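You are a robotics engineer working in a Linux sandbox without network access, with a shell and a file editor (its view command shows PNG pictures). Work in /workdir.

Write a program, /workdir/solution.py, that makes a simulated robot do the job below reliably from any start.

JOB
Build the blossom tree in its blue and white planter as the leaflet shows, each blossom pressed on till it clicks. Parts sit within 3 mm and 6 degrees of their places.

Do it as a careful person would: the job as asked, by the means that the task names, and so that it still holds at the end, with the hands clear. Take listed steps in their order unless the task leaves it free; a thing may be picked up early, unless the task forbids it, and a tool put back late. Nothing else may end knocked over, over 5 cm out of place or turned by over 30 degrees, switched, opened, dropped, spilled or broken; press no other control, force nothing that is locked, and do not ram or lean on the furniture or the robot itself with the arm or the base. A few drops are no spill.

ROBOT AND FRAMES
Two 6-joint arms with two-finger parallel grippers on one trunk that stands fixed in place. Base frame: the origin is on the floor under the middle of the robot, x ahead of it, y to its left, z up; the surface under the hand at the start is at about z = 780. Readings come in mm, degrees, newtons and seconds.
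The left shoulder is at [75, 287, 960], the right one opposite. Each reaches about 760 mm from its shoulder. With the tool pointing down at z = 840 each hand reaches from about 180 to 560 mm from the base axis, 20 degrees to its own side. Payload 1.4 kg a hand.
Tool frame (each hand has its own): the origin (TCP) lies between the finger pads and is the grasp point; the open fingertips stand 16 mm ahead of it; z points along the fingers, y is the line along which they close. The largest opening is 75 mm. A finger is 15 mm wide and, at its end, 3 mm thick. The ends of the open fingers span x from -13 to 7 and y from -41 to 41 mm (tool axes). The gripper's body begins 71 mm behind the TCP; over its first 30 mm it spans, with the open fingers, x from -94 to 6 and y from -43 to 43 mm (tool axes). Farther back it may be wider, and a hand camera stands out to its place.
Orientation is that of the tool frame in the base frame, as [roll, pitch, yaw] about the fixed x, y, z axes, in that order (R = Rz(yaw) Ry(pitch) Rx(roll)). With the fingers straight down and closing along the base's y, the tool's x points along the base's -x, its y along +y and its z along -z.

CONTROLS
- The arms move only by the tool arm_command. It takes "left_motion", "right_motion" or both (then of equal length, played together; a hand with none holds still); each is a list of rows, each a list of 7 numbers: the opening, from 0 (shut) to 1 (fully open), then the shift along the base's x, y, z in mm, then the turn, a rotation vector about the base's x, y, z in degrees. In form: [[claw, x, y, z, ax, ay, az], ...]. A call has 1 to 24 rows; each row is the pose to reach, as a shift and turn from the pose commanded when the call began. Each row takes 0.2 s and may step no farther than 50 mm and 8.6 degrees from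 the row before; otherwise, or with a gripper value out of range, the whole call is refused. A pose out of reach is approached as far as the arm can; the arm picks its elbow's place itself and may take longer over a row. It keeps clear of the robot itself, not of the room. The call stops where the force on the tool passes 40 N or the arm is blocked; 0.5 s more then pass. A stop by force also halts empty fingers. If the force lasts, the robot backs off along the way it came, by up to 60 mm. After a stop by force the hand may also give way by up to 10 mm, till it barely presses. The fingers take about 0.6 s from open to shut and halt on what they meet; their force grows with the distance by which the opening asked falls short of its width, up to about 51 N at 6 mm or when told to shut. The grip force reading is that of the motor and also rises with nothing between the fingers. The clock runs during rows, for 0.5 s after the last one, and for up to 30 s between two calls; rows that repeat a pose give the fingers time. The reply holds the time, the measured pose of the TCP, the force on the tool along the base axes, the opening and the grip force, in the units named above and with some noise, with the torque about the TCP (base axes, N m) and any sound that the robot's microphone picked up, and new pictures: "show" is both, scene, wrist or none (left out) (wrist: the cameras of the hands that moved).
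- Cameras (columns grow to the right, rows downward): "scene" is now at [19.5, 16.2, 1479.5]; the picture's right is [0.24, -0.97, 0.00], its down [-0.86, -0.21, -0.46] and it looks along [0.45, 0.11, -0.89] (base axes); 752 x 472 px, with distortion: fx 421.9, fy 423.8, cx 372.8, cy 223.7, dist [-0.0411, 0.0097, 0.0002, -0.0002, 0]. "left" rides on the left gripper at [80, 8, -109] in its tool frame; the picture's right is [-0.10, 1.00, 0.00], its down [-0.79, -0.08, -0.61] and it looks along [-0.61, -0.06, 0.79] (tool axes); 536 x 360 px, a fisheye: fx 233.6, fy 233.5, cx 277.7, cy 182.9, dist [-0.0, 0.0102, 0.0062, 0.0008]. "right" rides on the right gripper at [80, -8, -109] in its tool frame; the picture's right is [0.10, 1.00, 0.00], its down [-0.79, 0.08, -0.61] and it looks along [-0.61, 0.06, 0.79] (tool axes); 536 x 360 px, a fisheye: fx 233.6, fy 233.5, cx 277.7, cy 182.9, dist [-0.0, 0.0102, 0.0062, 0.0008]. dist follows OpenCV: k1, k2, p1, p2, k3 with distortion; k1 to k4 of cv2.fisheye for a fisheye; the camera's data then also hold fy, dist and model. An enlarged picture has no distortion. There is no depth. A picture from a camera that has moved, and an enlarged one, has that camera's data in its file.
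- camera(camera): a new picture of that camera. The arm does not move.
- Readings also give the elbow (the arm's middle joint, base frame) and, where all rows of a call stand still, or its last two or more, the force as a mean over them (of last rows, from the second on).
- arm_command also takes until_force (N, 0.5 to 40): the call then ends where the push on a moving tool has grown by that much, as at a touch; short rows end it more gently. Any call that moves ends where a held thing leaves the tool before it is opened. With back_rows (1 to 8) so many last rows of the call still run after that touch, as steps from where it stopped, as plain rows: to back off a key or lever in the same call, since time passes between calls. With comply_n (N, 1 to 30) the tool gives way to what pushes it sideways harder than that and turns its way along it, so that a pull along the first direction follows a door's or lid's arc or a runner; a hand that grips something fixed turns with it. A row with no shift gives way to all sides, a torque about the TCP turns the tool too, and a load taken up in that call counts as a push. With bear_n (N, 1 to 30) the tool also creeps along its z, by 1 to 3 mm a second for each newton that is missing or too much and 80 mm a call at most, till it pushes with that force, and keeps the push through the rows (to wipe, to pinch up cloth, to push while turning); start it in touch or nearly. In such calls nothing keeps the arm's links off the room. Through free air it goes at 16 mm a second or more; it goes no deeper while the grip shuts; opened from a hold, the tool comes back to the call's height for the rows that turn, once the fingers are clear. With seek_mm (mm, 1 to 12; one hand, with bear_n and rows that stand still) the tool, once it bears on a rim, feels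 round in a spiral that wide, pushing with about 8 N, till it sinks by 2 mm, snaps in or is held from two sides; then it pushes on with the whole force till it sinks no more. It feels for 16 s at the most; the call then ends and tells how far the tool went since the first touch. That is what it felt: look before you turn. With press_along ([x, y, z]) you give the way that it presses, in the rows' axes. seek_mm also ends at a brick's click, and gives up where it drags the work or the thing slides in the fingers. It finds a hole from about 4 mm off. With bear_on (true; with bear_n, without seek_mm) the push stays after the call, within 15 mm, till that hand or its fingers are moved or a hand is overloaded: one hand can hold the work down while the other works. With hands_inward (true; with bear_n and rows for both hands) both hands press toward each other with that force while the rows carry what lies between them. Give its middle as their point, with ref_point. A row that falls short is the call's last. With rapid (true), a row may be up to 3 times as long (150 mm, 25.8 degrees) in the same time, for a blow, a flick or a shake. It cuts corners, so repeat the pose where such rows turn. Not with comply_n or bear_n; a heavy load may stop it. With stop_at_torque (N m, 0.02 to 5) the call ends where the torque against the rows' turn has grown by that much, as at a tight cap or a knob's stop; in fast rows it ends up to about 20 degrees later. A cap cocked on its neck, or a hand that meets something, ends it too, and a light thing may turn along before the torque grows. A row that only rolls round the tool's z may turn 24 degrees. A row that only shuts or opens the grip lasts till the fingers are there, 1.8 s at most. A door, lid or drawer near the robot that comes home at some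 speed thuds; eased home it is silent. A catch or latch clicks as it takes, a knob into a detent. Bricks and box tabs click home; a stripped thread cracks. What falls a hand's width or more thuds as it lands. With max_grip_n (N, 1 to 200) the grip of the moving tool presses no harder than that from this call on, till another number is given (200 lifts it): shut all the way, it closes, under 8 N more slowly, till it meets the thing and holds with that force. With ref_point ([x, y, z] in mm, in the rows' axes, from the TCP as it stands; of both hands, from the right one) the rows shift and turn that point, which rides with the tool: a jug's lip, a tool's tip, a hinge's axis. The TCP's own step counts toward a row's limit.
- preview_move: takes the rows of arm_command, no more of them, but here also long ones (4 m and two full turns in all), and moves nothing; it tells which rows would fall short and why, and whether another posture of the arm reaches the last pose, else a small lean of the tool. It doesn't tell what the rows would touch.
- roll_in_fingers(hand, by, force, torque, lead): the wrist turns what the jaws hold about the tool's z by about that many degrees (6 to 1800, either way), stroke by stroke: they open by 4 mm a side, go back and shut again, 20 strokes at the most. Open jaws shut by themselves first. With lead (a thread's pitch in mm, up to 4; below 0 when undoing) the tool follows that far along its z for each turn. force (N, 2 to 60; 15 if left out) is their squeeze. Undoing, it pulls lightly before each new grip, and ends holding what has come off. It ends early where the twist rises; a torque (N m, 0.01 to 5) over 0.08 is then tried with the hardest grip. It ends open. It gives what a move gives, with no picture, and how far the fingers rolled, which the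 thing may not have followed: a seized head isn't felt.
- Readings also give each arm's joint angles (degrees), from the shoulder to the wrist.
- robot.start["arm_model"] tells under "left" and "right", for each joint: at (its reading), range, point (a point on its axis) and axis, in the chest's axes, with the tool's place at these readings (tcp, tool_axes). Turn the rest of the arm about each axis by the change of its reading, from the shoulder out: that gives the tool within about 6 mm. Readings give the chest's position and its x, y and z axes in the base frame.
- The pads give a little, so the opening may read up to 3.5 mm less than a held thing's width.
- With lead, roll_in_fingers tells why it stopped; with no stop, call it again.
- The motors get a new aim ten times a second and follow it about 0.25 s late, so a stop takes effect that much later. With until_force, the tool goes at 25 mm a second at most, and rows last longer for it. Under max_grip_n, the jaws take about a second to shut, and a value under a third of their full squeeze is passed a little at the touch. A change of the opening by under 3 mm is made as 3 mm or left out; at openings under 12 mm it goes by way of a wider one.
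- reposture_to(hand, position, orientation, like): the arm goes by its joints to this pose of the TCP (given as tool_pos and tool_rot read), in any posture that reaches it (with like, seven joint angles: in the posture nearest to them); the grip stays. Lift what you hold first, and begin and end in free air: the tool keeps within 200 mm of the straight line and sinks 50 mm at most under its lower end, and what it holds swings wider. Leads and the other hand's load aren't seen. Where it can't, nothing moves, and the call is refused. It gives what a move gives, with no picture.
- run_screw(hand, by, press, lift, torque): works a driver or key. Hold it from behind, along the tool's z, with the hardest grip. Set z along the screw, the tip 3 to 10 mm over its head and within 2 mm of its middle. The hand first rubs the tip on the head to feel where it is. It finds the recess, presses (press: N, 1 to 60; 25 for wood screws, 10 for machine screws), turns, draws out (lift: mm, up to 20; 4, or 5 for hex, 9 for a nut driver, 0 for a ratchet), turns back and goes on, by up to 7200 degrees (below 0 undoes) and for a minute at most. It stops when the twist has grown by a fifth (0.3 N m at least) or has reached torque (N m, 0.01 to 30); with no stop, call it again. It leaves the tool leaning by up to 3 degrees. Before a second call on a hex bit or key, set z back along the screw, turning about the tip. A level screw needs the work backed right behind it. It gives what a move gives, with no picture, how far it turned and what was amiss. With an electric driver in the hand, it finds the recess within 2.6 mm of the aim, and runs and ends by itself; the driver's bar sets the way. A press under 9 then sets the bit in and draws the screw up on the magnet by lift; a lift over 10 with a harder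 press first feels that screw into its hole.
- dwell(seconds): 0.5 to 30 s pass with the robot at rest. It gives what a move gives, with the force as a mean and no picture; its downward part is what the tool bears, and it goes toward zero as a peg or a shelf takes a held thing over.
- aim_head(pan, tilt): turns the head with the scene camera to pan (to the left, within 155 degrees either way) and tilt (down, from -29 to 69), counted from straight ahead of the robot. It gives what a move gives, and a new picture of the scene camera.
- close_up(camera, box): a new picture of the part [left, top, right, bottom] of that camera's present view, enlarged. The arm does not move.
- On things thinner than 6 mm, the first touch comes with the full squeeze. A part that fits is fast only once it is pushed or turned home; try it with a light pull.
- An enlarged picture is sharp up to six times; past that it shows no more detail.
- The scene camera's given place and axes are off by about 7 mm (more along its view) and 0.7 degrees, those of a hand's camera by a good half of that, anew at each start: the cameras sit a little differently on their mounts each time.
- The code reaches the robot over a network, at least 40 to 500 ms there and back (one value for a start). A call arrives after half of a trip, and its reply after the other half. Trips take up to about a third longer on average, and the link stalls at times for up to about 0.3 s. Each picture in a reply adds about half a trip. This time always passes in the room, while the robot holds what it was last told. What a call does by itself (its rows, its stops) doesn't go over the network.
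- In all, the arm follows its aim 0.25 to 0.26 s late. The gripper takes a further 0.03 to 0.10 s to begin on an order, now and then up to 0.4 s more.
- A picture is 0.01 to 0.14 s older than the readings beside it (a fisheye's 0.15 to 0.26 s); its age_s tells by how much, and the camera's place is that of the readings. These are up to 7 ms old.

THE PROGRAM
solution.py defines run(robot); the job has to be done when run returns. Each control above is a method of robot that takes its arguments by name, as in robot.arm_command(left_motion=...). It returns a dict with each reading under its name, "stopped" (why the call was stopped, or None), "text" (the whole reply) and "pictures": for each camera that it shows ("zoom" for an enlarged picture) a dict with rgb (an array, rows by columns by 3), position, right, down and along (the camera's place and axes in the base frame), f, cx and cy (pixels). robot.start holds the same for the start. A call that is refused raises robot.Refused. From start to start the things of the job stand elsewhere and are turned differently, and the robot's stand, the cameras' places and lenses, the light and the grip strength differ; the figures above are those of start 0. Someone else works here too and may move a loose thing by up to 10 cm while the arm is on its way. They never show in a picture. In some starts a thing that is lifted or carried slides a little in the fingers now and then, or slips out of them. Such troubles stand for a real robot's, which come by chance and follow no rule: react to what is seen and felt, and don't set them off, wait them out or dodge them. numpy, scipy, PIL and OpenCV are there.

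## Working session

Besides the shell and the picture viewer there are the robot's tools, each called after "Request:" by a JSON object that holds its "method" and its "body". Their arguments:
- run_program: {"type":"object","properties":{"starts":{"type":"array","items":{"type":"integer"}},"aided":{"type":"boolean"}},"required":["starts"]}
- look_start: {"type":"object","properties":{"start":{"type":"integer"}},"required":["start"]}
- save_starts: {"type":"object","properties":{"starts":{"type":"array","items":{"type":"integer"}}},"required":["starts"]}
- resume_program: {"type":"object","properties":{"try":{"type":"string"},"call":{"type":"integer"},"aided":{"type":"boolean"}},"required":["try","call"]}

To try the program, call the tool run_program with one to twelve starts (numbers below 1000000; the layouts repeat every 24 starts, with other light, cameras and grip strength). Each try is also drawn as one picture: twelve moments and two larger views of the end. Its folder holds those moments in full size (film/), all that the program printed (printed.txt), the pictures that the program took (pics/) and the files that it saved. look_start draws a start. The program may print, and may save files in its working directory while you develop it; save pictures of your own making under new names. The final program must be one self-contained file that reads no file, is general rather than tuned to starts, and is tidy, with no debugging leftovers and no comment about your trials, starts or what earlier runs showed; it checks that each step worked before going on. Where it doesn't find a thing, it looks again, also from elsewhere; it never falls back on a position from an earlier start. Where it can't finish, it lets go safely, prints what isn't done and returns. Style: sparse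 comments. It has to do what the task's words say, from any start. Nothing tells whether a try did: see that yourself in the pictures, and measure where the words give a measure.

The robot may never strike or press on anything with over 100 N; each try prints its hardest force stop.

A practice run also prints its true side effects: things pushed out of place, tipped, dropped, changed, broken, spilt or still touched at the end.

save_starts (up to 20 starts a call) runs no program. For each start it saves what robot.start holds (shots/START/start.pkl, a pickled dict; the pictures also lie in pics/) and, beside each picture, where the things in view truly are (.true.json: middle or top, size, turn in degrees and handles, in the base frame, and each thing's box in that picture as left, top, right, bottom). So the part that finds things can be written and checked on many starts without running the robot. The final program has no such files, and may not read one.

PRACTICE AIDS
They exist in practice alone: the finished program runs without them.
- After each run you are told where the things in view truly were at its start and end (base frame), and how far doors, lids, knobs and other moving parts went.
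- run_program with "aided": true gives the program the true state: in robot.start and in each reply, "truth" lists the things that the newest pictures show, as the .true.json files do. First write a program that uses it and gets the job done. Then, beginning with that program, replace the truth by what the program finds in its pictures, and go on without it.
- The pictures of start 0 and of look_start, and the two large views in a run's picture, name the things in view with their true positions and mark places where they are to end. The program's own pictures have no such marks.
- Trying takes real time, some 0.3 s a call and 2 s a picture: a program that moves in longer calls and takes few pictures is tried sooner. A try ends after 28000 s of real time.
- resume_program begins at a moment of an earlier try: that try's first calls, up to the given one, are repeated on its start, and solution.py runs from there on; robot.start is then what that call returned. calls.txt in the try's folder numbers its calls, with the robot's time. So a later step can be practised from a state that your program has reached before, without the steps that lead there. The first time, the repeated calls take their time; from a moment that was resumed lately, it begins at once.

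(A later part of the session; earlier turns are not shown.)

```bash
cd /workdir/dev; ls; wc -l src/*; cat src/a_geom.py src/b_parts.py
```

```text
ba.py
cam.py
dv.py
dv2.py
e1.py
e2.py
e3.py
e4.py
e5.py
e6.py
e7.py
ed.py
fit1.pkl
fit2.pkl
fit5.pkl
fitf.pkl
kin.py
leaf.png
leaf.py
lib0.py
m.png
m1.png
mk.sh
mk2.sh
mont.py
old
ov.py
rect.py
shapes0.py
src
t1.py
t2.py
t3.py
t4.py
t5.py
t6.py
t7.py
t8.py
t9.py
u1.py
u2.py
u3.py
u4.py
u5.py
u6.py
u7.py
x1.py
x2.py
x3.py
  186 src/a_geom.py
   79 src/b_parts.py
  236 src/c_vision.py
   67 src/d_arm.py
  147 src/e_belief.py
  176 src/f_rig.py
  171 src/g_plan.py
  137 src/h_find.py
  138 src/i_job.py
  101 src/z_dev.py
 1438 total
"""Builds the blossom tree: plate, trunk, envelope, two branches and six blossoms.

Every part has a model. Their poses and the errors of the arms and cameras are kept in one belief that is fitted
to the pictures, and each move is planned from that belief. Lengths are in mm, angles in degrees.
"""
import functools

import cv2
import numpy as np
from scipy.spatial import ConvexHull
from scipy.spatial.transform import Rotation

TABLE = 780.0
X, Y, UP = np.eye(3)


# ---------------------------------------------------------------- geometry

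def vec(*values):
    return np.array(values, float)


def norm(v):
    return np.linalg.norm(v, axis=-1)


def dot(u, v):
    return (u * v).sum(-1)


def unit(v):
    return v / np.maximum(norm(v), 1e-12)[..., None]


def turn(rotvec):
    rotvec = np.asarray(rotvec, float)
    matrices = Rotation.from_rotvec(np.radians(rotvec).reshape(-1, 3)).as_matrix()
    return matrices.reshape(rotvec.shape + (3,))


def turn_of(R):
    return np.degrees(Rotation.from_matrix(R.reshape(-1, 3, 3)).as_rotvec()).reshape(R.shape[:-1])


def about(axis, angle):
    return turn(np.asarray(angle, float)[..., None] * axis)


def angle_about(axis, u, v):
    return np.degrees(np.arctan2(dot(axis, np.cross(u, v)), dot(u, v) - dot(u, axis) * dot(v, axis)))


def rotate(R, v):
    return (R @ v[..., None])[..., 0]


def frame(R=np.eye(3), p=(0, 0, 0)):
    p = np.asarray(p, float)
    T = np.zeros(np.broadcast_shapes(R.shape[:-2], p.shape[:-1]) + (4, 4))
    T[..., :3, :3], T[..., :3, 3], T[..., 3, 3] = R, p, 1
    return T


def shift(x, y, z):
    return frame(p=(x, y, z))


def spin(angle):
    return frame(about(UP, angle))


def inv(T):
    back = np.swapaxes(T[..., :3, :3], -1, -2)
    return frame(back, -rotate(back, T[..., :3, 3]))


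def apply(T, points):
    return np.asarray(points, float) @ np.swapaxes(T[..., :3, :3], -1, -2) + (T[..., None, :3, 3] if T.ndim > 2 else T[:3, 3])


def moved(T, by):
    return frame(T[..., :3, :3], T[..., :3, 3] + by)


def gap(A, B):
    """The shift and the turn, in base axes, that take pose B to pose A."""
    turned = turn_of(A[..., :3, :3] @ np.swapaxes(B[..., :3, :3], -1, -2))
    return np.concatenate([A[..., :3, 3] - B[..., :3, 3], turned], -1)


def yaw_of(T):
    return np.degrees(np.arctan2(T[..., 1, 0], T[..., 0, 0]))


def tilt_of(T):
    return np.degrees(np.arccos(np.clip(T[..., 2, 2], -1, 1)))


def wrap(angle):
    return (angle + 180) % 360 - 180


def ramp(x, low, high):
    return np.clip((x - low) / (high - low), 0, 1)


def square_to(axis):
    return unit(np.cross(axis, Y if abs(axis[1]) < 0.95 else X))


def box(low, high):
    return np.array([[x, y, z] for x in (low[0], high[0]) for y in (low[1], high[1])
                     for z in (low[2], high[2])], float)


def ring(centre, radius, axis=UP, sides=12):
    return centre + radius * about(axis, np.arange(sides) * 360 / sides) @ square_to(axis)


def lathe(x, y, profile, sides=12):
    return np.vstack([ring(vec(x, y, z), r, sides=sides) for z, r in profile])


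def egg(radii):
    levels = np.radians([-75, -45, -20, 0, 20, 45, 75])
    return lathe(0, 0, zip(np.sin(levels), np.cos(levels)), 14) * radii


def limb(*nodes):
    """Convex pieces of a tube through nodes (x, y, z, radius)."""
    nodes = np.asarray(nodes, float)
    along = unit(np.diff(nodes[:, :3], axis=0))
    axes = unit(np.vstack([along[:1], along[1:] + along[:-1], along[-1:]]))
    rings = [ring(node[:3], node[3], axis) for node, axis in zip(nodes, axes)]
    return [np.vstack(pair) for pair in zip(rings, rings[1:])]


class Shape:
    """A union of convex pieces, given as lists by colour; plain pieces hide and block but are not looked for."""

    def __init__(self, grain=5.0, accuracy=0.2, **pieces):
        self.accuracy = accuracy
        self.colours = np.array([colour for colour, group in pieces.items() for _ in group])
        pieces = [piece for group in pieces.values() for piece in group]
        self.points = np.vstack(pieces)
        self.first = np.cumsum([0] + [len(p) for p in pieces])
        self.low, self.high = self.points.min(0), self.points.max(0)
        self.middle, self.radius = (self.low + self.high) / 2, norm(self.high - self.low) / 2
        self.centres = np.array([(p.min(0) + p.max(0)) / 2 for p in pieces])
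        self.radii = np.array([norm(p - c).max() for p, c in zip(pieces, self.centres)])
        hulls = [ConvexHull(p) for p in pieces]
        faces = [np.unique(hull.equations.round(5), axis=0) for hull in hulls]
        most = max(map(len, faces))
        self.planes = np.array([f[np.arange(most) % len(f)] for f in faces])
        skin = [self.points]
        for hull, radius in zip(hulls, self.radii):
            n = int(2 * radius / grain) + 1
            mix = np.array([(i, j, n - i - j) for i in range(n + 1) for j in range(n + 1 - i)]) / n
            skin.append((mix @ hull.points[hull.simplices]).reshape(-1, 3))
        skin = np.vstack(skin)
        skin = skin[np.argsort(-norm(skin - self.middle))]
        self.skin = skin[np.unique(np.floor(skin / grain), axis=0, return_index=True)[1]]

    def hits(self, origin, directions):
        """Distance along each ray to each piece (inf where it misses)."""
        to = self.centres - origin
        ahead = directions @ to.T
        ray, piece = np.nonzero(dot(to, to) - ahead ** 2 < self.radii ** 2)
        planes = self.planes[piece]
        slope = np.einsum('ijk,ik->ij', planes[..., :3], directions[ray])
        t = -(planes[..., :3] @ origin + planes[..., 3]) / np.where(np.abs(slope) < 1e-9, 1e-9, slope)
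        enter = np.where(slope < 0, t, -np.inf).max(1)
        leave = np.where(slope >= 0, t, np.inf).min(1)
        out = np.full(ahead.shape, np.inf)
        met = (enter < leave) & (enter > 0)
        out[ray[met], piece[met]] = enter[met]
        return out

    def distance(self, points, far):
        """The least distance from the points to the shape, at most far and negative inside."""
        points = points[((points > self.low - far) & (points < self.high + far)).all(1)]
        for centre, radius, planes in zip(self.centres, self.radii, self.planes):
            near = points[norm(points - centre) < radius + max(far, 0)]
            if len(near):
                far = min(far, (near @ planes[:, :3].T + planes[:, 3]).max(1).min())
        return far


# ---------------------------------------------------------------- models of the parts and of the gripper

def twig_ends(pins):
    return [lathe(x, y, [(z - 7.1, 3.0), (z - 3.0, 5.2), (z, 5.2)]) for x, y, z in pins]


def pin_pieces(pins):
    return [lathe(x, y, [(z, 2.0), (z + 5.2, 2.0), (z + 6.7, 1.6), (z + 7.7, 0.7)]) for x, y, z in pins]


def socket_piece(x, y, z):
    return np.vstack([box((-7.6, -7.6, -16.6), (7.6, 7.6, 0)), box((-5, -5, -23.7), (5, 5, -16.6))]) + (x, y, z)


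def branch_shape(main, twig, pins):
    stub = lathe(0, 0, [(0, 7.6), (16.5, 6.9)])
    return Shape(brown=[stub] + limb(*main) + limb(*twig) + twig_ends(pins), gold=pin_pieces(pins),
                 plain=[box((-4, -4, -BRANCH_PEG), (4, 4, 0))])


def finger_shape(side):
    sections = [(16, -1.9, 3.4, 0.2, 2.1, 0.5, 0.4, 1, 1), (13, -6.1, 7, 0, 3.6, 1.1, 1.4, 1.9, 2),
                (0, -18.3, 6.3, 0.1, 6, 3, 1.4, 3.4, 4.6), (-18, -35.1, 6.1, 1.3, 11.6, 3.7, 1.9, 4.1, 8.6),
                (-40, -58.4, 5.1, 2.4, 21.8, 5.8, 1.7, 8, 18.2), (-62, -61, 6.1, 3.2, 29.1, 5, 3.1, 20, 23.6)]
    rings = [np.array([[x0, y0, z], [x1, y0, z], [x0 + c0, y1, z], [x1 - c1, y1, z], [x0, y0 + e0, z], [x1, y0 + e1, z]])
             for z, x0, x1, y0, y1, c0, c1, e0, e1 in sections]
    pieces = [np.vstack(pair) * (1, side, 1) for pair in zip(rings, rings[1:])]
    return Shape(5.0, 0.6, black=pieces[:-1], plain=[pieces[-1], box((-96, 4, -66), (-55, 35, -41)) * (1, side, 1)])


SOIL, RIM, MOSS = 43.0, 52.0, 8.0
TRUNK_PEG, BRANCH_PEG, PIN = 28.0, 14.0, 7.7
RACK_TOP, BOARD_TOP = 38.0, 8.0
HOLE, SLOT, STONE = vec(-25, 0, 0), vec(42, -27, 0), vec(14.8, 9.4, 0)
SOCKETS = [vec(-46, 0, 55.5), vec(64, 0, 83.8)]
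TRUNK_PINS = [vec(-18, 0, 122.2), vec(28, 0, 140.2)]
LONG_PINS = [vec(-72, 0, 36), vec(-26, -20, 48)]
SHORT_PINS = [vec(48.2, 3.8, 34), vec(8.2, -32.2, 33.8)]
STEM = [(0.7, 0, 10, 12.6), (-2.9, 0, 28.2, 11.5), (7.4, 0, 53.7, 9.7), (20, 0, 80.6, 7.7), (19.1, 0, 108, 5.9),
        (28.2, 0, 134.7, 3.9)]
LONG_LIMB = [(3.8, 0, 11.4, 6.1), (-22.1, 0, 24.1, 5.2), (-48.9, 3.8, 22.3, 4.3), (-72.1, -0.3, 30.2, 3.5)]
SHORT_LIMB = [(-4.1, -0.5, 11.5, 6.3), (24.6, 4, 21.2, 4.7), (48.3, 3.8, 28.1, 3.5)]

PLANTER = Shape(
    8.0,
    blue=[box((*low, RIM - 4.8), (*high, RIM)) for low, high in (
        ((-77, -52), (77, -42.6)), ((-77, 42.6), (77, 52)), ((-77, -52), (-67.3, 52)), ((67.3, -52), (77, 52)))],
    plain=[box((-75, -50, 0), (75, 50, SOIL))])
PLATE = Shape(
    8.0,
    green=[box((*low, 0), (*high, MOSS)) for low, high in (
        ((-66, -41), (-33.5, 41)), ((-16.5, -22.8), (66, 41)), ((-66, 8.5), (66, 41)), ((-66, -41), (26.3, -8.5)),
        ((-66, -41), (66, -31.2)), ((57.7, -41), (66, 41)), ((-66, -22.8), (66, -8.5)))],
    grey=[lathe(*STONE[:2], [(MOSS, 12.5), (20, 13.2), (31, 12.6), (37, 10), (41, 4)])])
TRUNK = Shape(
    brown=[lathe(0, 0, [(0, 18.1), (13.3, 13.1)])] + limb(*STEM)
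    + limb((21.6, 0, 93.5, 5.1), (-3.9, 0, 103.3, 3.8), (-18, 0, 116.5, 3))
    + limb((-4.8, 0, 22.2, 7.9), (-27.1, 0, 26.4, 6.7), (-46.1, 0, 33.1, 5.5))
    + limb((8.9, 0, 52, 6.9), (37.1, 0, 54.4, 6.3), (64.5, 0, 61.3, 5.5))
    + [socket_piece(*at) for at in SOCKETS] + twig_ends(TRUNK_PINS),
    gold=pin_pieces(TRUNK_PINS), plain=[box((-7, -7, -TRUNK_PEG), (7, 7, 0))])
ENVELOPE = Shape(red=[box((-14, -2.5, 0), (14, 2.5, 56))])
LONG = branch_shape(LONG_LIMB, [(-21.8, 1.4, 23.2, 5.3), (-24.2, -12, 31, 3.5), (-26, -20.1, 42.3, 3)], LONG_PINS)
SHORT = branch_shape(SHORT_LIMB, [(2.5, 0.1, 13.4, 4.4), (6.2, -17.9, 18.7, 3.8), (8.3, -32.3, 27.7, 3)], SHORT_PINS)
BLOSSOM = Shape(
    4.0,
    yellow=list(apply(spin(72 * np.arange(5)) @ frame(about(Y, -7.7), (9.25, 0, 15.5)), egg((7.37, 6.95, 3.84)))),
    orange=[egg((4.05, 4.05, 3.2)) + (0, 0, 17.6)], green=[lathe(0, 0, [(0, 5.64), (14, 7.37)])])
RACK = Shape(50.0, plain=[box((-130, -100, 0), (130, 100, 8)), box((-52, 33, 0), (127, 77, RACK_TOP)),
                          box((-57, -67, 0), (62, -23, RACK_TOP)), box((80, 41, 0), (120, 69, 48))])
STAND = Shape(100.0, white=[np.vstack([box((-210, -97, 0), (210, -92, 3)), box((-210, 42, 262), (210, 47, 265))])],
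              plain=[np.vstack([box((-210, -92, 0), (210, 97, 1)), box((-210, 45, 260), (210, 97, 262))])])

FINGERS = [finger_shape(1), finger_shape(-1)]
PALM = Shape(12.0, plain=[box((-94, -46, -90), (7, 46, -61)), lathe(-44, 0, [(-200, 30), (-88, 30)]),
                          box((-94, -20, -114), (-60, 20, -85)), box((70, -21, -131), (98, 21, -101))]
             + limb((-20, 0, -120, 10), (80, 0, -117, 12)))
```

```bash
cd /workdir/dev; cat src/c_vision.py src/d_arm.py
```

```text
# ---------------------------------------------------------------- pictures

class Body:
    """Something posed relative to a parent. With a slot in the belief, that pose is uncertain."""

    def __init__(self, local=np.eye(4), parent=None, shape=None, name=''):
        self.local, self.parent, self.shape, self.name = local, parent, shape, name
        self.slot = None

    @property
    def pose(self):
        return self.local if self.parent is None else self.parent.pose @ self.local

    @property
    def middle(self):
        return apply(self.pose, self.shape.middle)

    @property
    def root(self):
        """The lowest part of the stack that this one is built on."""
        return self if self.parent is None or self.parent.shape is None else self.parent.root

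    def twists(self, point):
        """Shift of the point (mm) and turn (radians), in base axes, for each error term."""
        pose = self.pose
        axes = np.radians(pose[:3, :3].T)
        return np.block([[pose[:3, :3], np.cross(axes, point - pose[:3, 3]).T], [np.zeros((3, 3)), axes.T]])

    def correct(self, error):
        self.local = self.local @ frame(turn(error[3:]), error[:3])


def camera_pose(picture):
    axes = np.array([picture['right'], picture['down'], picture['along']], float).T
    return frame(turn(turn_of(axes)), picture['position'])


class View(Body):
    """A picture that rides on a camera; its axes are right, down and along."""

    def __init__(self, picture, camera, camera_as_read):
        super().__init__(inv(camera_as_read) @ camera_pose(picture), camera)
        self.rgb = np.asarray(picture['rgb'], np.float32)
        self.f = vec(picture['f'], picture.get('fy', picture['f']))
        self.centre = vec(picture['cx'], picture['cy'])
        self.fisheye = picture.get('model') == 'fisheye'
        self.dist = picture.get('dist')
        self.size = vec(self.rgb.shape[1], self.rgb.shape[0])

    def stretch(self, xy):
        k, r2 = self.dist, np.minimum(dot(xy, xy), 3)[..., None]
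        if self.fisheye:
            return 1 + r2 * (k[0] + r2 * (k[1] + r2 * (k[2] + r2 * k[3])))
        return 1 if k is None else 1 + r2 * (k[0] + r2 * (k[1] + r2 * k[4]))

    def pixels(self, local):
        if self.fisheye:
            xy = unit(local[..., :2]) * np.arctan2(norm(local[..., :2]), local[..., 2])[..., None]
        else:
            xy = local[..., :2] / np.maximum(local[..., 2:], 1.0)
        return xy * self.stretch(xy) * self.f + self.centre

    def project(self, points):
        return self.pixels(apply(inv(self.pose), points))

    def slopes(self, points):
        """Change of each point's pixel for a mm along each base axis."""
        points = np.asarray(points)[..., None, :]
        return (self.project(points + 0.1 * np.eye(3)) - self.project(points)) * 10

    def scale(self, point):
        """Pixels per mm at the point."""
        return self.f[0] / norm(point - self.pose[:3, 3])

    def rays(self, uv):
        seen = xy = (np.asarray(uv, float) - self.centre) / self.f
        for _ in range(0 if self.dist is None else 6):
            xy = seen / self.stretch(xy)
        r = norm(xy)[..., None]
        local = np.concatenate([unit(xy) * np.sin(r), np.cos(r)] if self.fisheye else [xy, np.ones_like(r)], -1)
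        return unit(local) @ self.pose[:3, :3].T

    def on_level(self, uv, z):
        rays, eye = self.rays(uv), self.pose[:3, 3]
        return eye + rays * (z - eye[2]) / np.minimum(rays[..., 2:], -1e-3)

    def inside(self, uv, margin=0):
        return ((uv >= margin) & (uv <= self.size - 1 - margin)).all(-1)

    def sample(self, uv):
        uv = uv.astype(np.float32)
        return cv2.remap(self.rgb, uv[..., 0], uv[..., 1], cv2.INTER_LINEAR, borderMode=cv2.BORDER_REPLICATE)

    def hidden(self, points, scene, slack=1.5):
        eye = self.pose[:3, 3]
        out = ~self.inside(self.project(points), 2)
        for other in scene:
            back = inv(other.pose)
            t = other.shape.hits(apply(back, eye), unit(points - eye) @ back[:3, :3].T)
            out |= t.min(1) < norm(points - eye) - slack
        return out


def likeness(rgb, colour):
    """How much each pixel looks like the colour, from 0 to 1."""
    r, g, b = (rgb[..., i] + 3 for i in range(3))
    rg, gb = (r - g) / (r + g), (g - b) / (g + b)
    if colour == 'blue':
        return ramp((b - r) / (b + r), 0.08, 0.22) * ramp(-gb, 0.03, 0.10)
    if colour == 'green':
        return ramp(-rg, 0.04, 0.13) * ramp(gb, 0.10, 0.22)
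    if colour == 'red':
        return ramp(rg, 0.28, 0.42)
    if colour == 'yellow':
        return ramp(gb, 0.42, 0.58) * ramp(rg, -0.03, 0.02) * ramp(rg, 0.34, 0.26)
    if colour == 'orange':
        return ramp(rg, 0.22, 0.32) * ramp(gb, 0.2, 0.35)
    if colour == 'gold':
        return ramp(gb, 0.30, 0.48) * ramp(rg, -0.03, 0.03)
    if colour == 'brown':
        return ramp(rg - gb, -0.09, -0.02) * ramp(rg, 0.04, 0.09) * ramp(rg, 0.36, 0.28) * ramp(g, 125, 90)
    if colour == 'black':
        return ramp(g, 125, 85) * ramp(np.abs(rg), 0.17, 0.11) * ramp(np.abs(gb), 0.24, 0.16)
    if colour == 'white':
        return ramp(b, 50, 150) * ramp(np.abs(rg), 0.13, 0.08) * ramp(np.abs(gb), 0.18, 0.11)
    return ramp(np.abs(rg), 0.11, 0.06) * ramp(np.abs(gb), 0.19, 0.12)


def outline(view, thing, scene, spacing=6):
    """The thing's visible colour borders: points in its frame, pixels, outward normals and colours."""
    shape = thing.shape
    local = apply(inv(view.pose) @ thing.pose, shape.points)
    flat = view.pixels(local)
    found = [np.zeros((0, 4))]
    for i, colour in enumerate(shape.colours):
        span = slice(shape.first[i], shape.first[i + 1])
        if colour == 'plain' or local[span, 2].min() < 15:
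            continue
        a = cv2.convexHull((local[span, :2] / local[span, 2:]).astype(np.float32), returnPoints=False)[:, 0] + span.start
        b = np.roll(a, -1)
        ends = np.r_[0, np.cumsum(norm(flat[b] - flat[a]))]
        at = np.arange(spacing / 2, ends[-1], max(spacing, ends[-1] / 150))
        side = np.searchsorted(ends, at) - 1
        found.append(np.c_[a[side], b[side], (at - ends[side]) / np.diff(ends)[side], np.full(len(at), i)])
    found = np.vstack(found)
    a, b, piece = found[:, [0, 1, 3]].T.astype(int)
    part = found[:, 2:3]
    point = local[a] * (1 - part) + local[b] * part
    uv = view.pixels(point)
    normal = unit(view.pixels(point + 0.1 * unit(local[b] - local[a])) - uv) @ np.array([[0, -1], [1, 0]])
    colours = shape.colours[piece]
    keep = np.nonzero(view.inside(uv, 4))[0]
    rays, eye = view.rays(uv + 1.5 * normal), view.pose[:3, 3]
    for other in [thing] + [o for o in scene if o is not thing]:
        back = inv(other.pose)
        t = other.shape.hits(apply(back, eye), rays[keep] @ back[:3, :3].T)
        alike = (colours[keep][:, None] == other.shape.colours) | (other is thing and 'black' in colours)
        keep = keep[~((t < norm(point[keep])[:, None] - 1.5) | (alike & np.isfinite(t))).any(1)]
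    own = shape.points[a] * (1 - part) + shape.points[b] * part
    return own[keep], uv[keep], normal[keep], colours[keep]


class Edges:
    """Candidate picture edges across the outline of one thing in one view, within reach (mm) of it."""

    def __init__(self, view, thing, scene, reach):
        self.view, self.thing = view, thing
        self.scale = view.scale(thing.middle)
        self.points, self.uv, self.normal, colours = outline(view, thing, scene, np.clip(2 * self.scale, 3, 6))
        self.count = len(self.uv)
        if not self.count:
            return
        reach = int(np.clip(reach * self.scale, 3, 30))
        t = np.arange(-reach - 4, reach + 5)
        line = self.uv[:, None] + t[:, None] * self.normal[:, None]
        side = self.normal[:, None, ::-1] * [1.5, -1.5]
        rgb = (view.sample(line - side) + view.sample(line) + view.sample(line + side)) / 3
        like = np.zeros(rgb.shape[:2], np.float32)
        for colour in set(colours):
            like[colours == colour] = likeness(rgb[colours == colour], colour)
        step = norm(rgb[:, 2:] - rgb[:, :-2])
        before, here, after = step[:, 2:-4], step[:, 3:-3], step[:, 4:-2]
        inner = (like[:, :-8] + like[:, 1:-7] + like[:, 2:-6]) / 3
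        outer = (like[:, 6:-2] + like[:, 7:-1] + like[:, 8:]) / 3
        peak = (here >= before) & (here > after)
        self.score = peak * ramp(here, 4, 30) ** 0.5 * np.clip(inner - outer + 0.25 * inner * ramp(here, 25, 70), 0, 1)
        self.offset = t[4:-4] + np.clip((after - before) / np.maximum(2 * (2 * here - before - after), 1e-6), -0.5, 0.5)

    def match(self, width):
        """Pixels from each outline point to its best edge within about width (mm), and that edge's weight."""
        now = dot(self.view.project(apply(self.thing.pose, self.points)) - self.uv, self.normal)
        miss = self.offset - now[:, None]
        weight = self.score / (1 + (miss / max(1.0, width * self.scale)) ** 2) ** 2
        best = weight.argmax(1)[:, None]
        return np.take_along_axis(miss, best, 1)[:, 0], np.take_along_axis(weight, best, 1)[:, 0]

    def support(self):
        """The share of the outline that the picture bears out."""
        return float(np.mean(self.match(0.7)[1] > 0.15))

    def evidence(self, width):
        """Information matrix and vector for the thing's twist about its middle, capped by the model's accuracy."""
        miss, weight = self.match(width)
        points = apply(self.thing.pose, self.points)
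        slope = rotate(self.view.slopes(points), self.normal)
        rows = np.c_[slope, np.cross(points - self.thing.middle, slope)]
        weighted = rows.T * weight / max(0.6, width * self.scale / 2) ** 2
        floor = np.diag(np.repeat([1, 1 / self.thing.shape.radius], 3) * self.thing.shape.accuracy) ** 2
        cap = np.linalg.inv(np.eye(6) + weighted @ rows @ floor)
        return cap @ weighted @ rows, cap @ weighted @ miss


def find_shift(view, things, scene, reach, maps=None):
    """The picture shift, up to reach pixels, that best lays the things' outlines on their colours, and its score."""
    step = max(1, int(round(min(reach / 24, 1.2 * view.scale(things[0].middle)))))
    n = int(reach / step) + 1
    maps = {} if maps is None else maps
    total, count = np.zeros((2 * n + 1, 2 * n + 1), np.float32), 0
    for thing in things:
        _, uv, normal, colours = outline(view, thing, scene, max(3, 3 * step))
        for colour in set(colours):
            if (colour, step, n) not in maps:
                small = cv2.resize(view.rgb, None, fx=1 / step, fy=1 / step, interpolation=cv2.INTER_AREA)
                like = cv2.GaussianBlur(likeness(small, colour), (0, 0), 1.0)
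                maps[colour, step, n] = cv2.copyMakeBorder(like, *[n + 4] * 4, cv2.BORDER_REPLICATE)
            for sign in (1, -1):
                at = (uv[colours == colour] + 0.5) / step - 0.5 - sign * 1.5 * normal[colours == colour]
                for u, v in np.round(at).astype(int) + 4:
                    total += sign * maps[colour, step, n][v:v + 2 * n + 1, u:u + 2 * n + 1]
        count += len(uv)
    v, u = np.mgrid[-n:n + 1, -n:n + 1]
    total = total / max(count, 10) * (1 - 0.15 * (u ** 2 + v ** 2) / n ** 2)
    best = np.unravel_index(total.argmax(), total.shape)
    return vec(u[best], v[best]) * step, float(total[best])


# ---------------------------------------------------------------- arm geometry

JOINTS = [0, 1, 3, 4, 5, 6]


class Arm:
    """Kinematics of one arm. Postures and poses may come in stacks."""

    def __init__(self, start, side):
        model = start['arm_model'][side]
        chest = frame(np.array(start['chest axes'], float).T, start['chest position'])
        self.at = np.array(model['at'])[JOINTS]
        self.low, self.high = np.array(model['range'])[JOINTS].T
        self.points = apply(chest, np.array(model['point'])[JOINTS])
        self.axes = unit(np.array(model['axis'])[JOINTS] @ chest[:3, :3].T)
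        self.home = frame(turn(turn_of(chest[:3, :3] @ np.array(model['tool_axes']).T)), apply(chest, model['tcp']))

    def links(self, q):
        """How each link has moved from the model's posture."""
        R = about(self.axes, q - self.at)
        T = frame(R, self.points - rotate(R, self.points))
        for i in range(1, 6):
            T[..., i, :, :] = T[..., i - 1, :, :] @ T[..., i, :, :]
        return T

    def tool(self, q):
        return self.links(q)[..., 5, :, :] @ self.home

    def pivots(self, q):
        T = self.links(q)
        return rotate(T[..., :3, :3], self.points) + T[..., :3, 3]

    def twists(self, q, point):
        """Shift of the point (mm) and turn (radians) for a degree of each joint."""
        axes = np.radians(rotate(self.links(q)[:, :3, :3], self.axes))
        return np.vstack([np.cross(axes, point - self.pivots(q)).T, axes.T])

    def solve(self, pose):
        """The elbow-up posture for a tool pose; nan where it is too far."""
        p, a = self.points, self.axes
        side = a[1]
        wrist = p[5] + a[5] * dot(p[4] - p[5], a[5])
        motion = pose @ inv(self.home)
        target = rotate(motion[..., :3, :3], wrist) + motion[..., :3, 3] - p[0]
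        swing = angle_about(a[0], wrist - p[0], target)
        back = about(a[0], -swing)
        R = back @ motion[..., :3, :3]
        pointing = R @ a[5]
        lean = np.degrees(np.arcsin(np.clip(pointing @ side, -1, 1)) - np.arcsin(a[5] @ side))
        lean = lean * np.sign(np.cross(a[4], a[5]) @ side)
        pitch = angle_about(side, about(a[4], lean) @ a[5], pointing)
        roll = angle_about(a[5], side, about(a[4], -lean) @ about(side, -pitch) @ R @ side)
        reach = rotate(back, target) + p[0] - about(side, pitch) @ (wrist - p[3]) - p[1]
        upper, fore = p[2] - p[1], p[3] - p[2]
        cosine = (norm(reach) ** 2 - upper @ upper - fore @ fore) / (2 * norm(upper) * norm(fore))
        elbow = np.degrees(np.arccos(np.clip(cosine, -1, 1))) - angle_about(side, upper, fore)
        shoulder = angle_about(side, upper + about(side, elbow) @ fore, reach)
        q = wrap(self.at + np.stack([swing, shoulder, elbow, pitch - shoulder - elbow, lean, roll], -1))
        return np.where(np.abs(cosine)[..., None] < 1, q, np.nan)

    def room(self, q):
        """Degrees left to the nearest joint limit; the elbow counts as at its limit when nearly straight."""
        low = np.maximum(self.low, [-180, -180, 20, -180, 15, -180])
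        high = np.minimum(self.high, [180, 180, 180, 180, 165, 180])
        return np.nan_to_num(np.minimum(q - low, high - q), nan=-99).min(-1)
```

```bash
cd /workdir/dev; cat src/e_belief.py src/f_rig.py
```

```text
# ---------------------------------------------------------------- the belief

class Tool(Body):
    """A hand's true tool frame: the read posture plus each joint's fixed offset and its changing slack."""

    SLACK = 0.35

    def __init__(self, arm):
        super().__init__()
        self.arm, self.read, self.errors = arm, arm.at, np.zeros(12)

    @property
    def offset(self):
        return self.errors[:6] + self.errors[6:]

    def twists(self, point):
        return np.tile(self.arm.twists(self.read + self.offset, point), 2)

    def correct(self, error):
        self.errors = self.errors + error
        self.local = self.arm.tool(self.read + self.offset)


class Belief:
    """A Kalman filter over the poses of bodies. Spreads are in mm and degrees."""

    def __init__(self):
        self.bodies, self.cov = [], np.zeros((0, 0))

    def add(self, body, spread, axes=np.eye(3)):
        """Takes the body in, or forgets what was known of it."""
        if body.slot is None:
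            body.slot = slice(len(self.cov), len(self.cov) + len(spread))
            self.cov = np.pad(self.cov, (0, len(spread)))
            self.bodies.append(body)
        self.cov[body.slot] = self.cov[:, body.slot] = 0
        self.loosen(body, spread, axes)
        return body

    def loosen(self, body, spread, axes=np.eye(3)):
        noise = np.diag(np.asarray(spread, float))
        if not isinstance(body, Tool):
            noise = np.kron(np.eye(2), body.pose[:3, :3].T @ axes) @ noise
        self.cov[body.slot, body.slot] += noise @ noise.T

    def drive(self, tool, posture):
        """Moves a tool to a new reading; a joint's slack is forgotten as that joint travels."""
        travel = np.abs(posture - tool.read)
        keep = np.r_[np.ones(6), np.exp(-travel / 25 - 0.12 * ramp(travel, 0.05, 1.0))]
        self.cov[tool.slot] *= keep[:, None]
        self.cov[:, tool.slot] *= keep
        self.loosen(tool, tool.SLACK * np.sqrt(1 - keep ** 2))
        tool.read = posture
        tool.correct(tool.errors * (keep - 1))

    def sensitivity(self, body, point):
        out = np.zeros((6, len(self.cov)))
        while body is not None:
            if body.slot is not None:
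                out[:, body.slot] = body.twists(point)
            body = body.parent
        return out

    def between(self, body, other, point):
        return self.sensitivity(body, point) - self.sensitivity(other, point)

    def doubt(self, body, other, point):
        """Covariance of the point on the body as seen from the other body."""
        rows = self.between(body, other, point)[:3]
        return rows @ self.cov @ rows.T

    def attach(self, body, parent):
        """Lets the body ride on another parent from now on."""
        pose, change = body.pose, np.eye(len(self.cov))
        change[body.slot] = np.linalg.solve(body.twists(pose[:3, 3]), self.between(body, parent, pose[:3, 3]))
        self.cov = change @ self.cov @ change.T
        body.parent, body.local = parent, pose if parent is None else inv(parent.pose) @ pose

    def correct(self, error):
        for body in self.bodies:
            body.correct(error[body.slot])

    def observe(self, rows, miss, spread):
        gain = self.cov @ rows.T @ np.linalg.inv(rows @ self.cov @ rows.T + np.diag(np.square(spread)))
        self.cov = self.cov - gain @ rows @ self.cov
        self.correct(gain @ miss)

    def assume(self, body, other, pose, spread):
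        """Takes as known that the body has about this pose in the other's frame, within spreads along its axes."""
        base = np.eye(4) if other is None else other.pose
        local = np.kron(np.diag([1, np.degrees(1)]), base[:3, :3].T)
        rows = local @ self.between(body, other, body.pose[:3, 3])
        self.observe(rows, gap(pose, inv(base) @ body.pose), spread)

    def save(self):
        return self.cov.copy(), [dict(vars(body)) for body in self.bodies]

    def restore(self, saved):
        self.cov = saved[0].copy()
        for body, state in zip(self.bodies, saved[1]):
            vars(body).update(state)

    def align(self, view, group, scene):
        """Brings a doubtful group of things near its place in the picture."""
        point = np.mean([thing.middle for thing in group], 0)
        rows = view.slopes(point).T @ self.between(group[0], view, point)[:3]
        doubt, scale = np.sqrt(np.linalg.eigvalsh(rows @ self.cov @ rows.T)[-1]), view.scale(point)
        if doubt > 1.2 * scale:
            miss, score = find_shift(view, group, scene, min(3.5 * doubt, 45 * scale))
            if score > 0.2:
                self.observe(rows, miss, [max(1.5 * scale, 1.5)] * 2)

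    def refine(self, pairs, scene):
        total, cov = np.zeros(len(self.cov)), self.cov
        for reach, width in ((6, 3), (3.5, 1.5), (2, 0.7), (1.5, 0.4)):
            edges = [e for e in (Edges(view, thing, scene, reach) for view, thing in pairs) if e.count >= 8]
            for _ in range(3):
                matrix, vector = np.zeros_like(cov), np.zeros_like(total)
                for e in edges:
                    rows = self.between(e.thing, e.view, e.thing.middle)
                    a, b = e.evidence(width)
                    matrix += rows.T @ a @ rows
                    vector += rows.T @ b
                cov = np.linalg.solve(np.eye(len(cov)) + self.cov @ matrix, self.cov)
                step = cov @ (vector + matrix @ total) - total
                self.correct(step)
                total += step
        self.cov = (cov + cov.T) / 2
        return {(e.view, e.thing): e.support() for e in edges}

    def fit(self, views, things, scene):
        """Fits the belief to the pictures. Gives each visible thing's best support; poor fits change nothing."""
        pairs = [(view, thing) for view in views for thing in things if len(outline(view, thing, scene)[0]) >= 6]
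        saved, result = self.save(), {thing: 0.0 for _, thing in pairs}
        while pairs:
            for view, root in dict.fromkeys((view, thing.root) for view, thing in pairs):
                self.align(view, [t for v, t in pairs if v is view and t.root is root], scene)
            support = self.refine(pairs, scene)
            pairs = [pair for pair in support if support[pair] >= POOR]
            if len(pairs) == len(support):
                for view, thing in pairs:
                    result[thing] = max(result[thing], support[view, thing])
                break
            self.restore(saved)
        return result


# ---------------------------------------------------------------- hands, cameras and plain moves

OPEN = 75.0
POOR = 0.4
LAG = vec(0.45, 1.3, 0.8, 1.1, 0.65, 0.6)
STIFFNESS = vec(80, 80, 80, 10, 10, 10)
PARK = vec(-20, -20, 100, 50, 90, 0)


class Trouble(Exception):
    """A step did not work."""


def paced(start, end, rows):
    """Evenly eased steps from start (left out) to end."""
    part = (1 - np.cos(np.pi * np.arange(1, rows + 1) / rows)) / 2
    return start + part[:, None] * (end - start)


class Camera(Body):
    """A camera on its mount; lens is its whole picture, for aiming enlargements."""

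    def __init__(self, name, picture, parent, mount_as_read):
        super().__init__(inv(mount_as_read) @ camera_pose(picture), parent, name=name)
        self.nominal, self.mount_as_read = self.local, mount_as_read
        self.lens = self.view(picture)

    def view(self, picture):
        return View(picture, self, self.mount_as_read @ self.nominal)


class Hand:
    def __init__(self, start, side, belief):
        self.side, self.belief, self.arm = side, belief, Arm(start, side)
        self.tool = belief.add(Tool(self.arm), [1.5] * 6 + [Tool.SLACK] * 6)
        self.fingers = [Body(parent=self.tool, shape=shape, name='finger') for shape in FINGERS]
        self.palm = Body(parent=self.tool, shape=PALM)
        self.limbs = [Body(shape=Shape(30.0, plain=limb((*a, 48), (*b, 48))))
                      for a, b in zip(self.arm.points[1:4], self.arm.points[2:5])]
        self.held = self.camera = None
        self.read(start)
        self.camera = Camera(side, start['pictures'][side], self.tool, self.arm.tool(self.q))
        belief.add(self.camera, [3, 3, 3, 0.3, 0.3, 0.3])
        self.aim, self.sense, self.bias, self.opening = self.q, np.zeros(6), np.zeros(6), self.width

    def read(self, reply):
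        """Takes in the readings; the finer tool position sharpens the rounded joint angles."""
        q = np.array(reply[self.side + '_joint angles'])[JOINTS]
        place = self.arm.tool(q)[:3, 3]
        rows = self.arm.twists(q, place)[:3]
        self.q = q + rows.T @ np.linalg.solve(rows @ rows.T + 1.5 * np.eye(3), reply[self.side + '_tool_pos'] - place)
        self.width = reply[self.side + '_gripper_width']
        self.force = np.array(reply[self.side + '_wrist_force'])
        self.belief.drive(self.tool, self.q)
        for finger, sign in zip(self.fingers, (1, -1)):
            finger.local = shift(0, sign * self.width / 2, 0)
        for body, link in zip(self.limbs, self.arm.links(self.q)[1:]):
            body.local = link
        if self.camera:
            self.camera.mount_as_read = self.arm.tool(self.q)

    @property
    def pose(self):
        return self.tool.pose

    @property
    def bodies(self):
        return self.fingers + [self.palm] + self.limbs

    def posture(self, pose):
        """The readings at which the tool truly has this pose."""
        return self.arm.solve(pose) - self.tool.offset

    def reached(self, q):
        return self.arm.tool(q + self.tool.offset)


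class Rig:
    """The robot, the belief and the known things around."""

    def __init__(self, robot):
        self.robot, self.belief, self.things, self.heard = robot, Belief(), [], ''
        start = robot.start
        self.hands = [Hand(start, side, self.belief) for side in ('left', 'right')]
        neck = camera_pose(start['pictures']['scene'])
        self.head = Camera('scene', start['pictures']['scene'], Body(neck), neck)
        self.belief.add(self.head, [6, 6, 8, 0.6, 0.6, 0.6])

    @property
    def scene(self):
        return self.things + [body for hand in self.hands for body in hand.bodies]

    def call(self, name, **arguments):
        reply = getattr(self.robot, name)(**arguments)
        if 'left_tool_pos' in reply:
            for hand in self.hands:
                hand.read(reply)
        return reply

    def aim_head(self, pan, tilt):
        picture = self.call('aim_head', pan=pan, tilt=tilt)['pictures']['scene']
        self.head.parent.local = self.head.mount_as_read = camera_pose(picture)
        self.belief.loosen(self.head, [0.5, 0.5, 0.5, 0.1, 0.1, 0.1])
        self.head.lens = self.head.view(picture)
        return self.head.lens

    def glance(self, camera):
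        return camera.view(self.call('camera', camera=camera.name)['pictures'][camera.name])

    def zoom(self, camera, point, radius):
        """An enlarged picture of a ball around the point, or None where that is out of view."""
        lens = camera.lens
        uv = lens.project(point)
        if not lens.inside(uv, 5):
            return None
        half = np.clip(lens.f[1] * np.arctan(radius / norm(point - lens.pose[:3, 3])), lens.size[1] / 12, 165)
        half = half * (np.ones(2) if lens.fisheye else lens.size / lens.size[1])
        uv = np.clip(uv, half, lens.size - half)
        reply = self.call('close_up', camera=camera.name, box=np.r_[uv - half, uv + half].round(1).tolist())
        return camera.view(reply['pictures']['zoom'])

    def look(self, cameras, point, radius, things):
        views = [view for view in (self.zoom(camera, point, radius) for camera in cameras) if view]
        return self.belief.fit(views, things, self.scene)

    def play(self, hand, aims, **options):
        """Sends the arm's aim through these postures, in steps that a row allows."""
        path = [hand.aim]
        for aim in aims:
            step = gap(hand.arm.tool(aim), hand.arm.tool(path[-1]))
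            count = int(max(norm(step[:3]) / 42, norm(step[3:]) / 7.5)) + 1
            path.extend(np.linspace(path[-1], aim, count + 1)[1:])
        for first in range(1, len(path), 24):
            part = np.array(path[first:first + 24])
            rows = np.c_[np.full(len(part), hand.opening / OPEN), gap(hand.arm.tool(part), hand.arm.tool(hand.aim))]
            reply = self.call('arm_command', **{hand.side + '_motion': rows.round(4).tolist()}, **options)
            hand.aim = part[-1]
            self.heard += reply['text']
            if reply['stopped']:
                hand.aim, hand.sense = hand.q, np.zeros(6)
                raise Trouble(f'the {hand.side} arm stopped: {reply["stopped"]}')

    def follow(self, hand, path):
        """Moves through postures; each joint's aim leads by the lag that its friction causes."""
        aims = []
        for q, step in zip(path, np.diff(np.vstack([hand.q, path]), axis=0)):
            hand.sense = np.where(np.abs(step) > 0.01, np.sign(step), hand.sense)
            aims.append(q + LAG * hand.sense + hand.bias)
        self.play(hand, aims + aims[-1:])

    def swing(self, hand, *postures, pace=35):
        """Moves by the joints through the postures, at about pace mm a row."""
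        path = [hand.q]
        for q in postures:
            step = gap(hand.arm.tool(q), hand.arm.tool(path[-1]))
            length = max(norm(step[:3]), 6 * norm(step[3:]), 5 * np.abs(q - path[-1]).max())
            path.extend(paced(path[-1], q, int(1.3 * length / pace) + 3))
        self.follow(hand, np.array(path[1:]))

    def slide(self, hand, *poses, pace=12):
        """Moves the tool along straight lines."""
        path, last = [], hand.pose
        for pose in poses:
            step = gap(pose, last)
            steps = paced(0, step, int(1.3 * max(norm(step[:3]), 6 * norm(step[3:])) / pace) + 3)
            path.extend(hand.posture(frame(turn(steps[:, 3:]) @ last[:3, :3], last[:3, 3] + steps[:, :3])))
            last = pose
        if not np.isfinite(path).all():
            raise Trouble(f'the {hand.side} arm cannot reach that far')
        self.follow(hand, np.array(path))

    def jaws(self, hand, opening, **options):
        hand.opening = float(np.clip(opening, 0, OPEN))
        self.play(hand, [hand.aim] * 3, **options)
```

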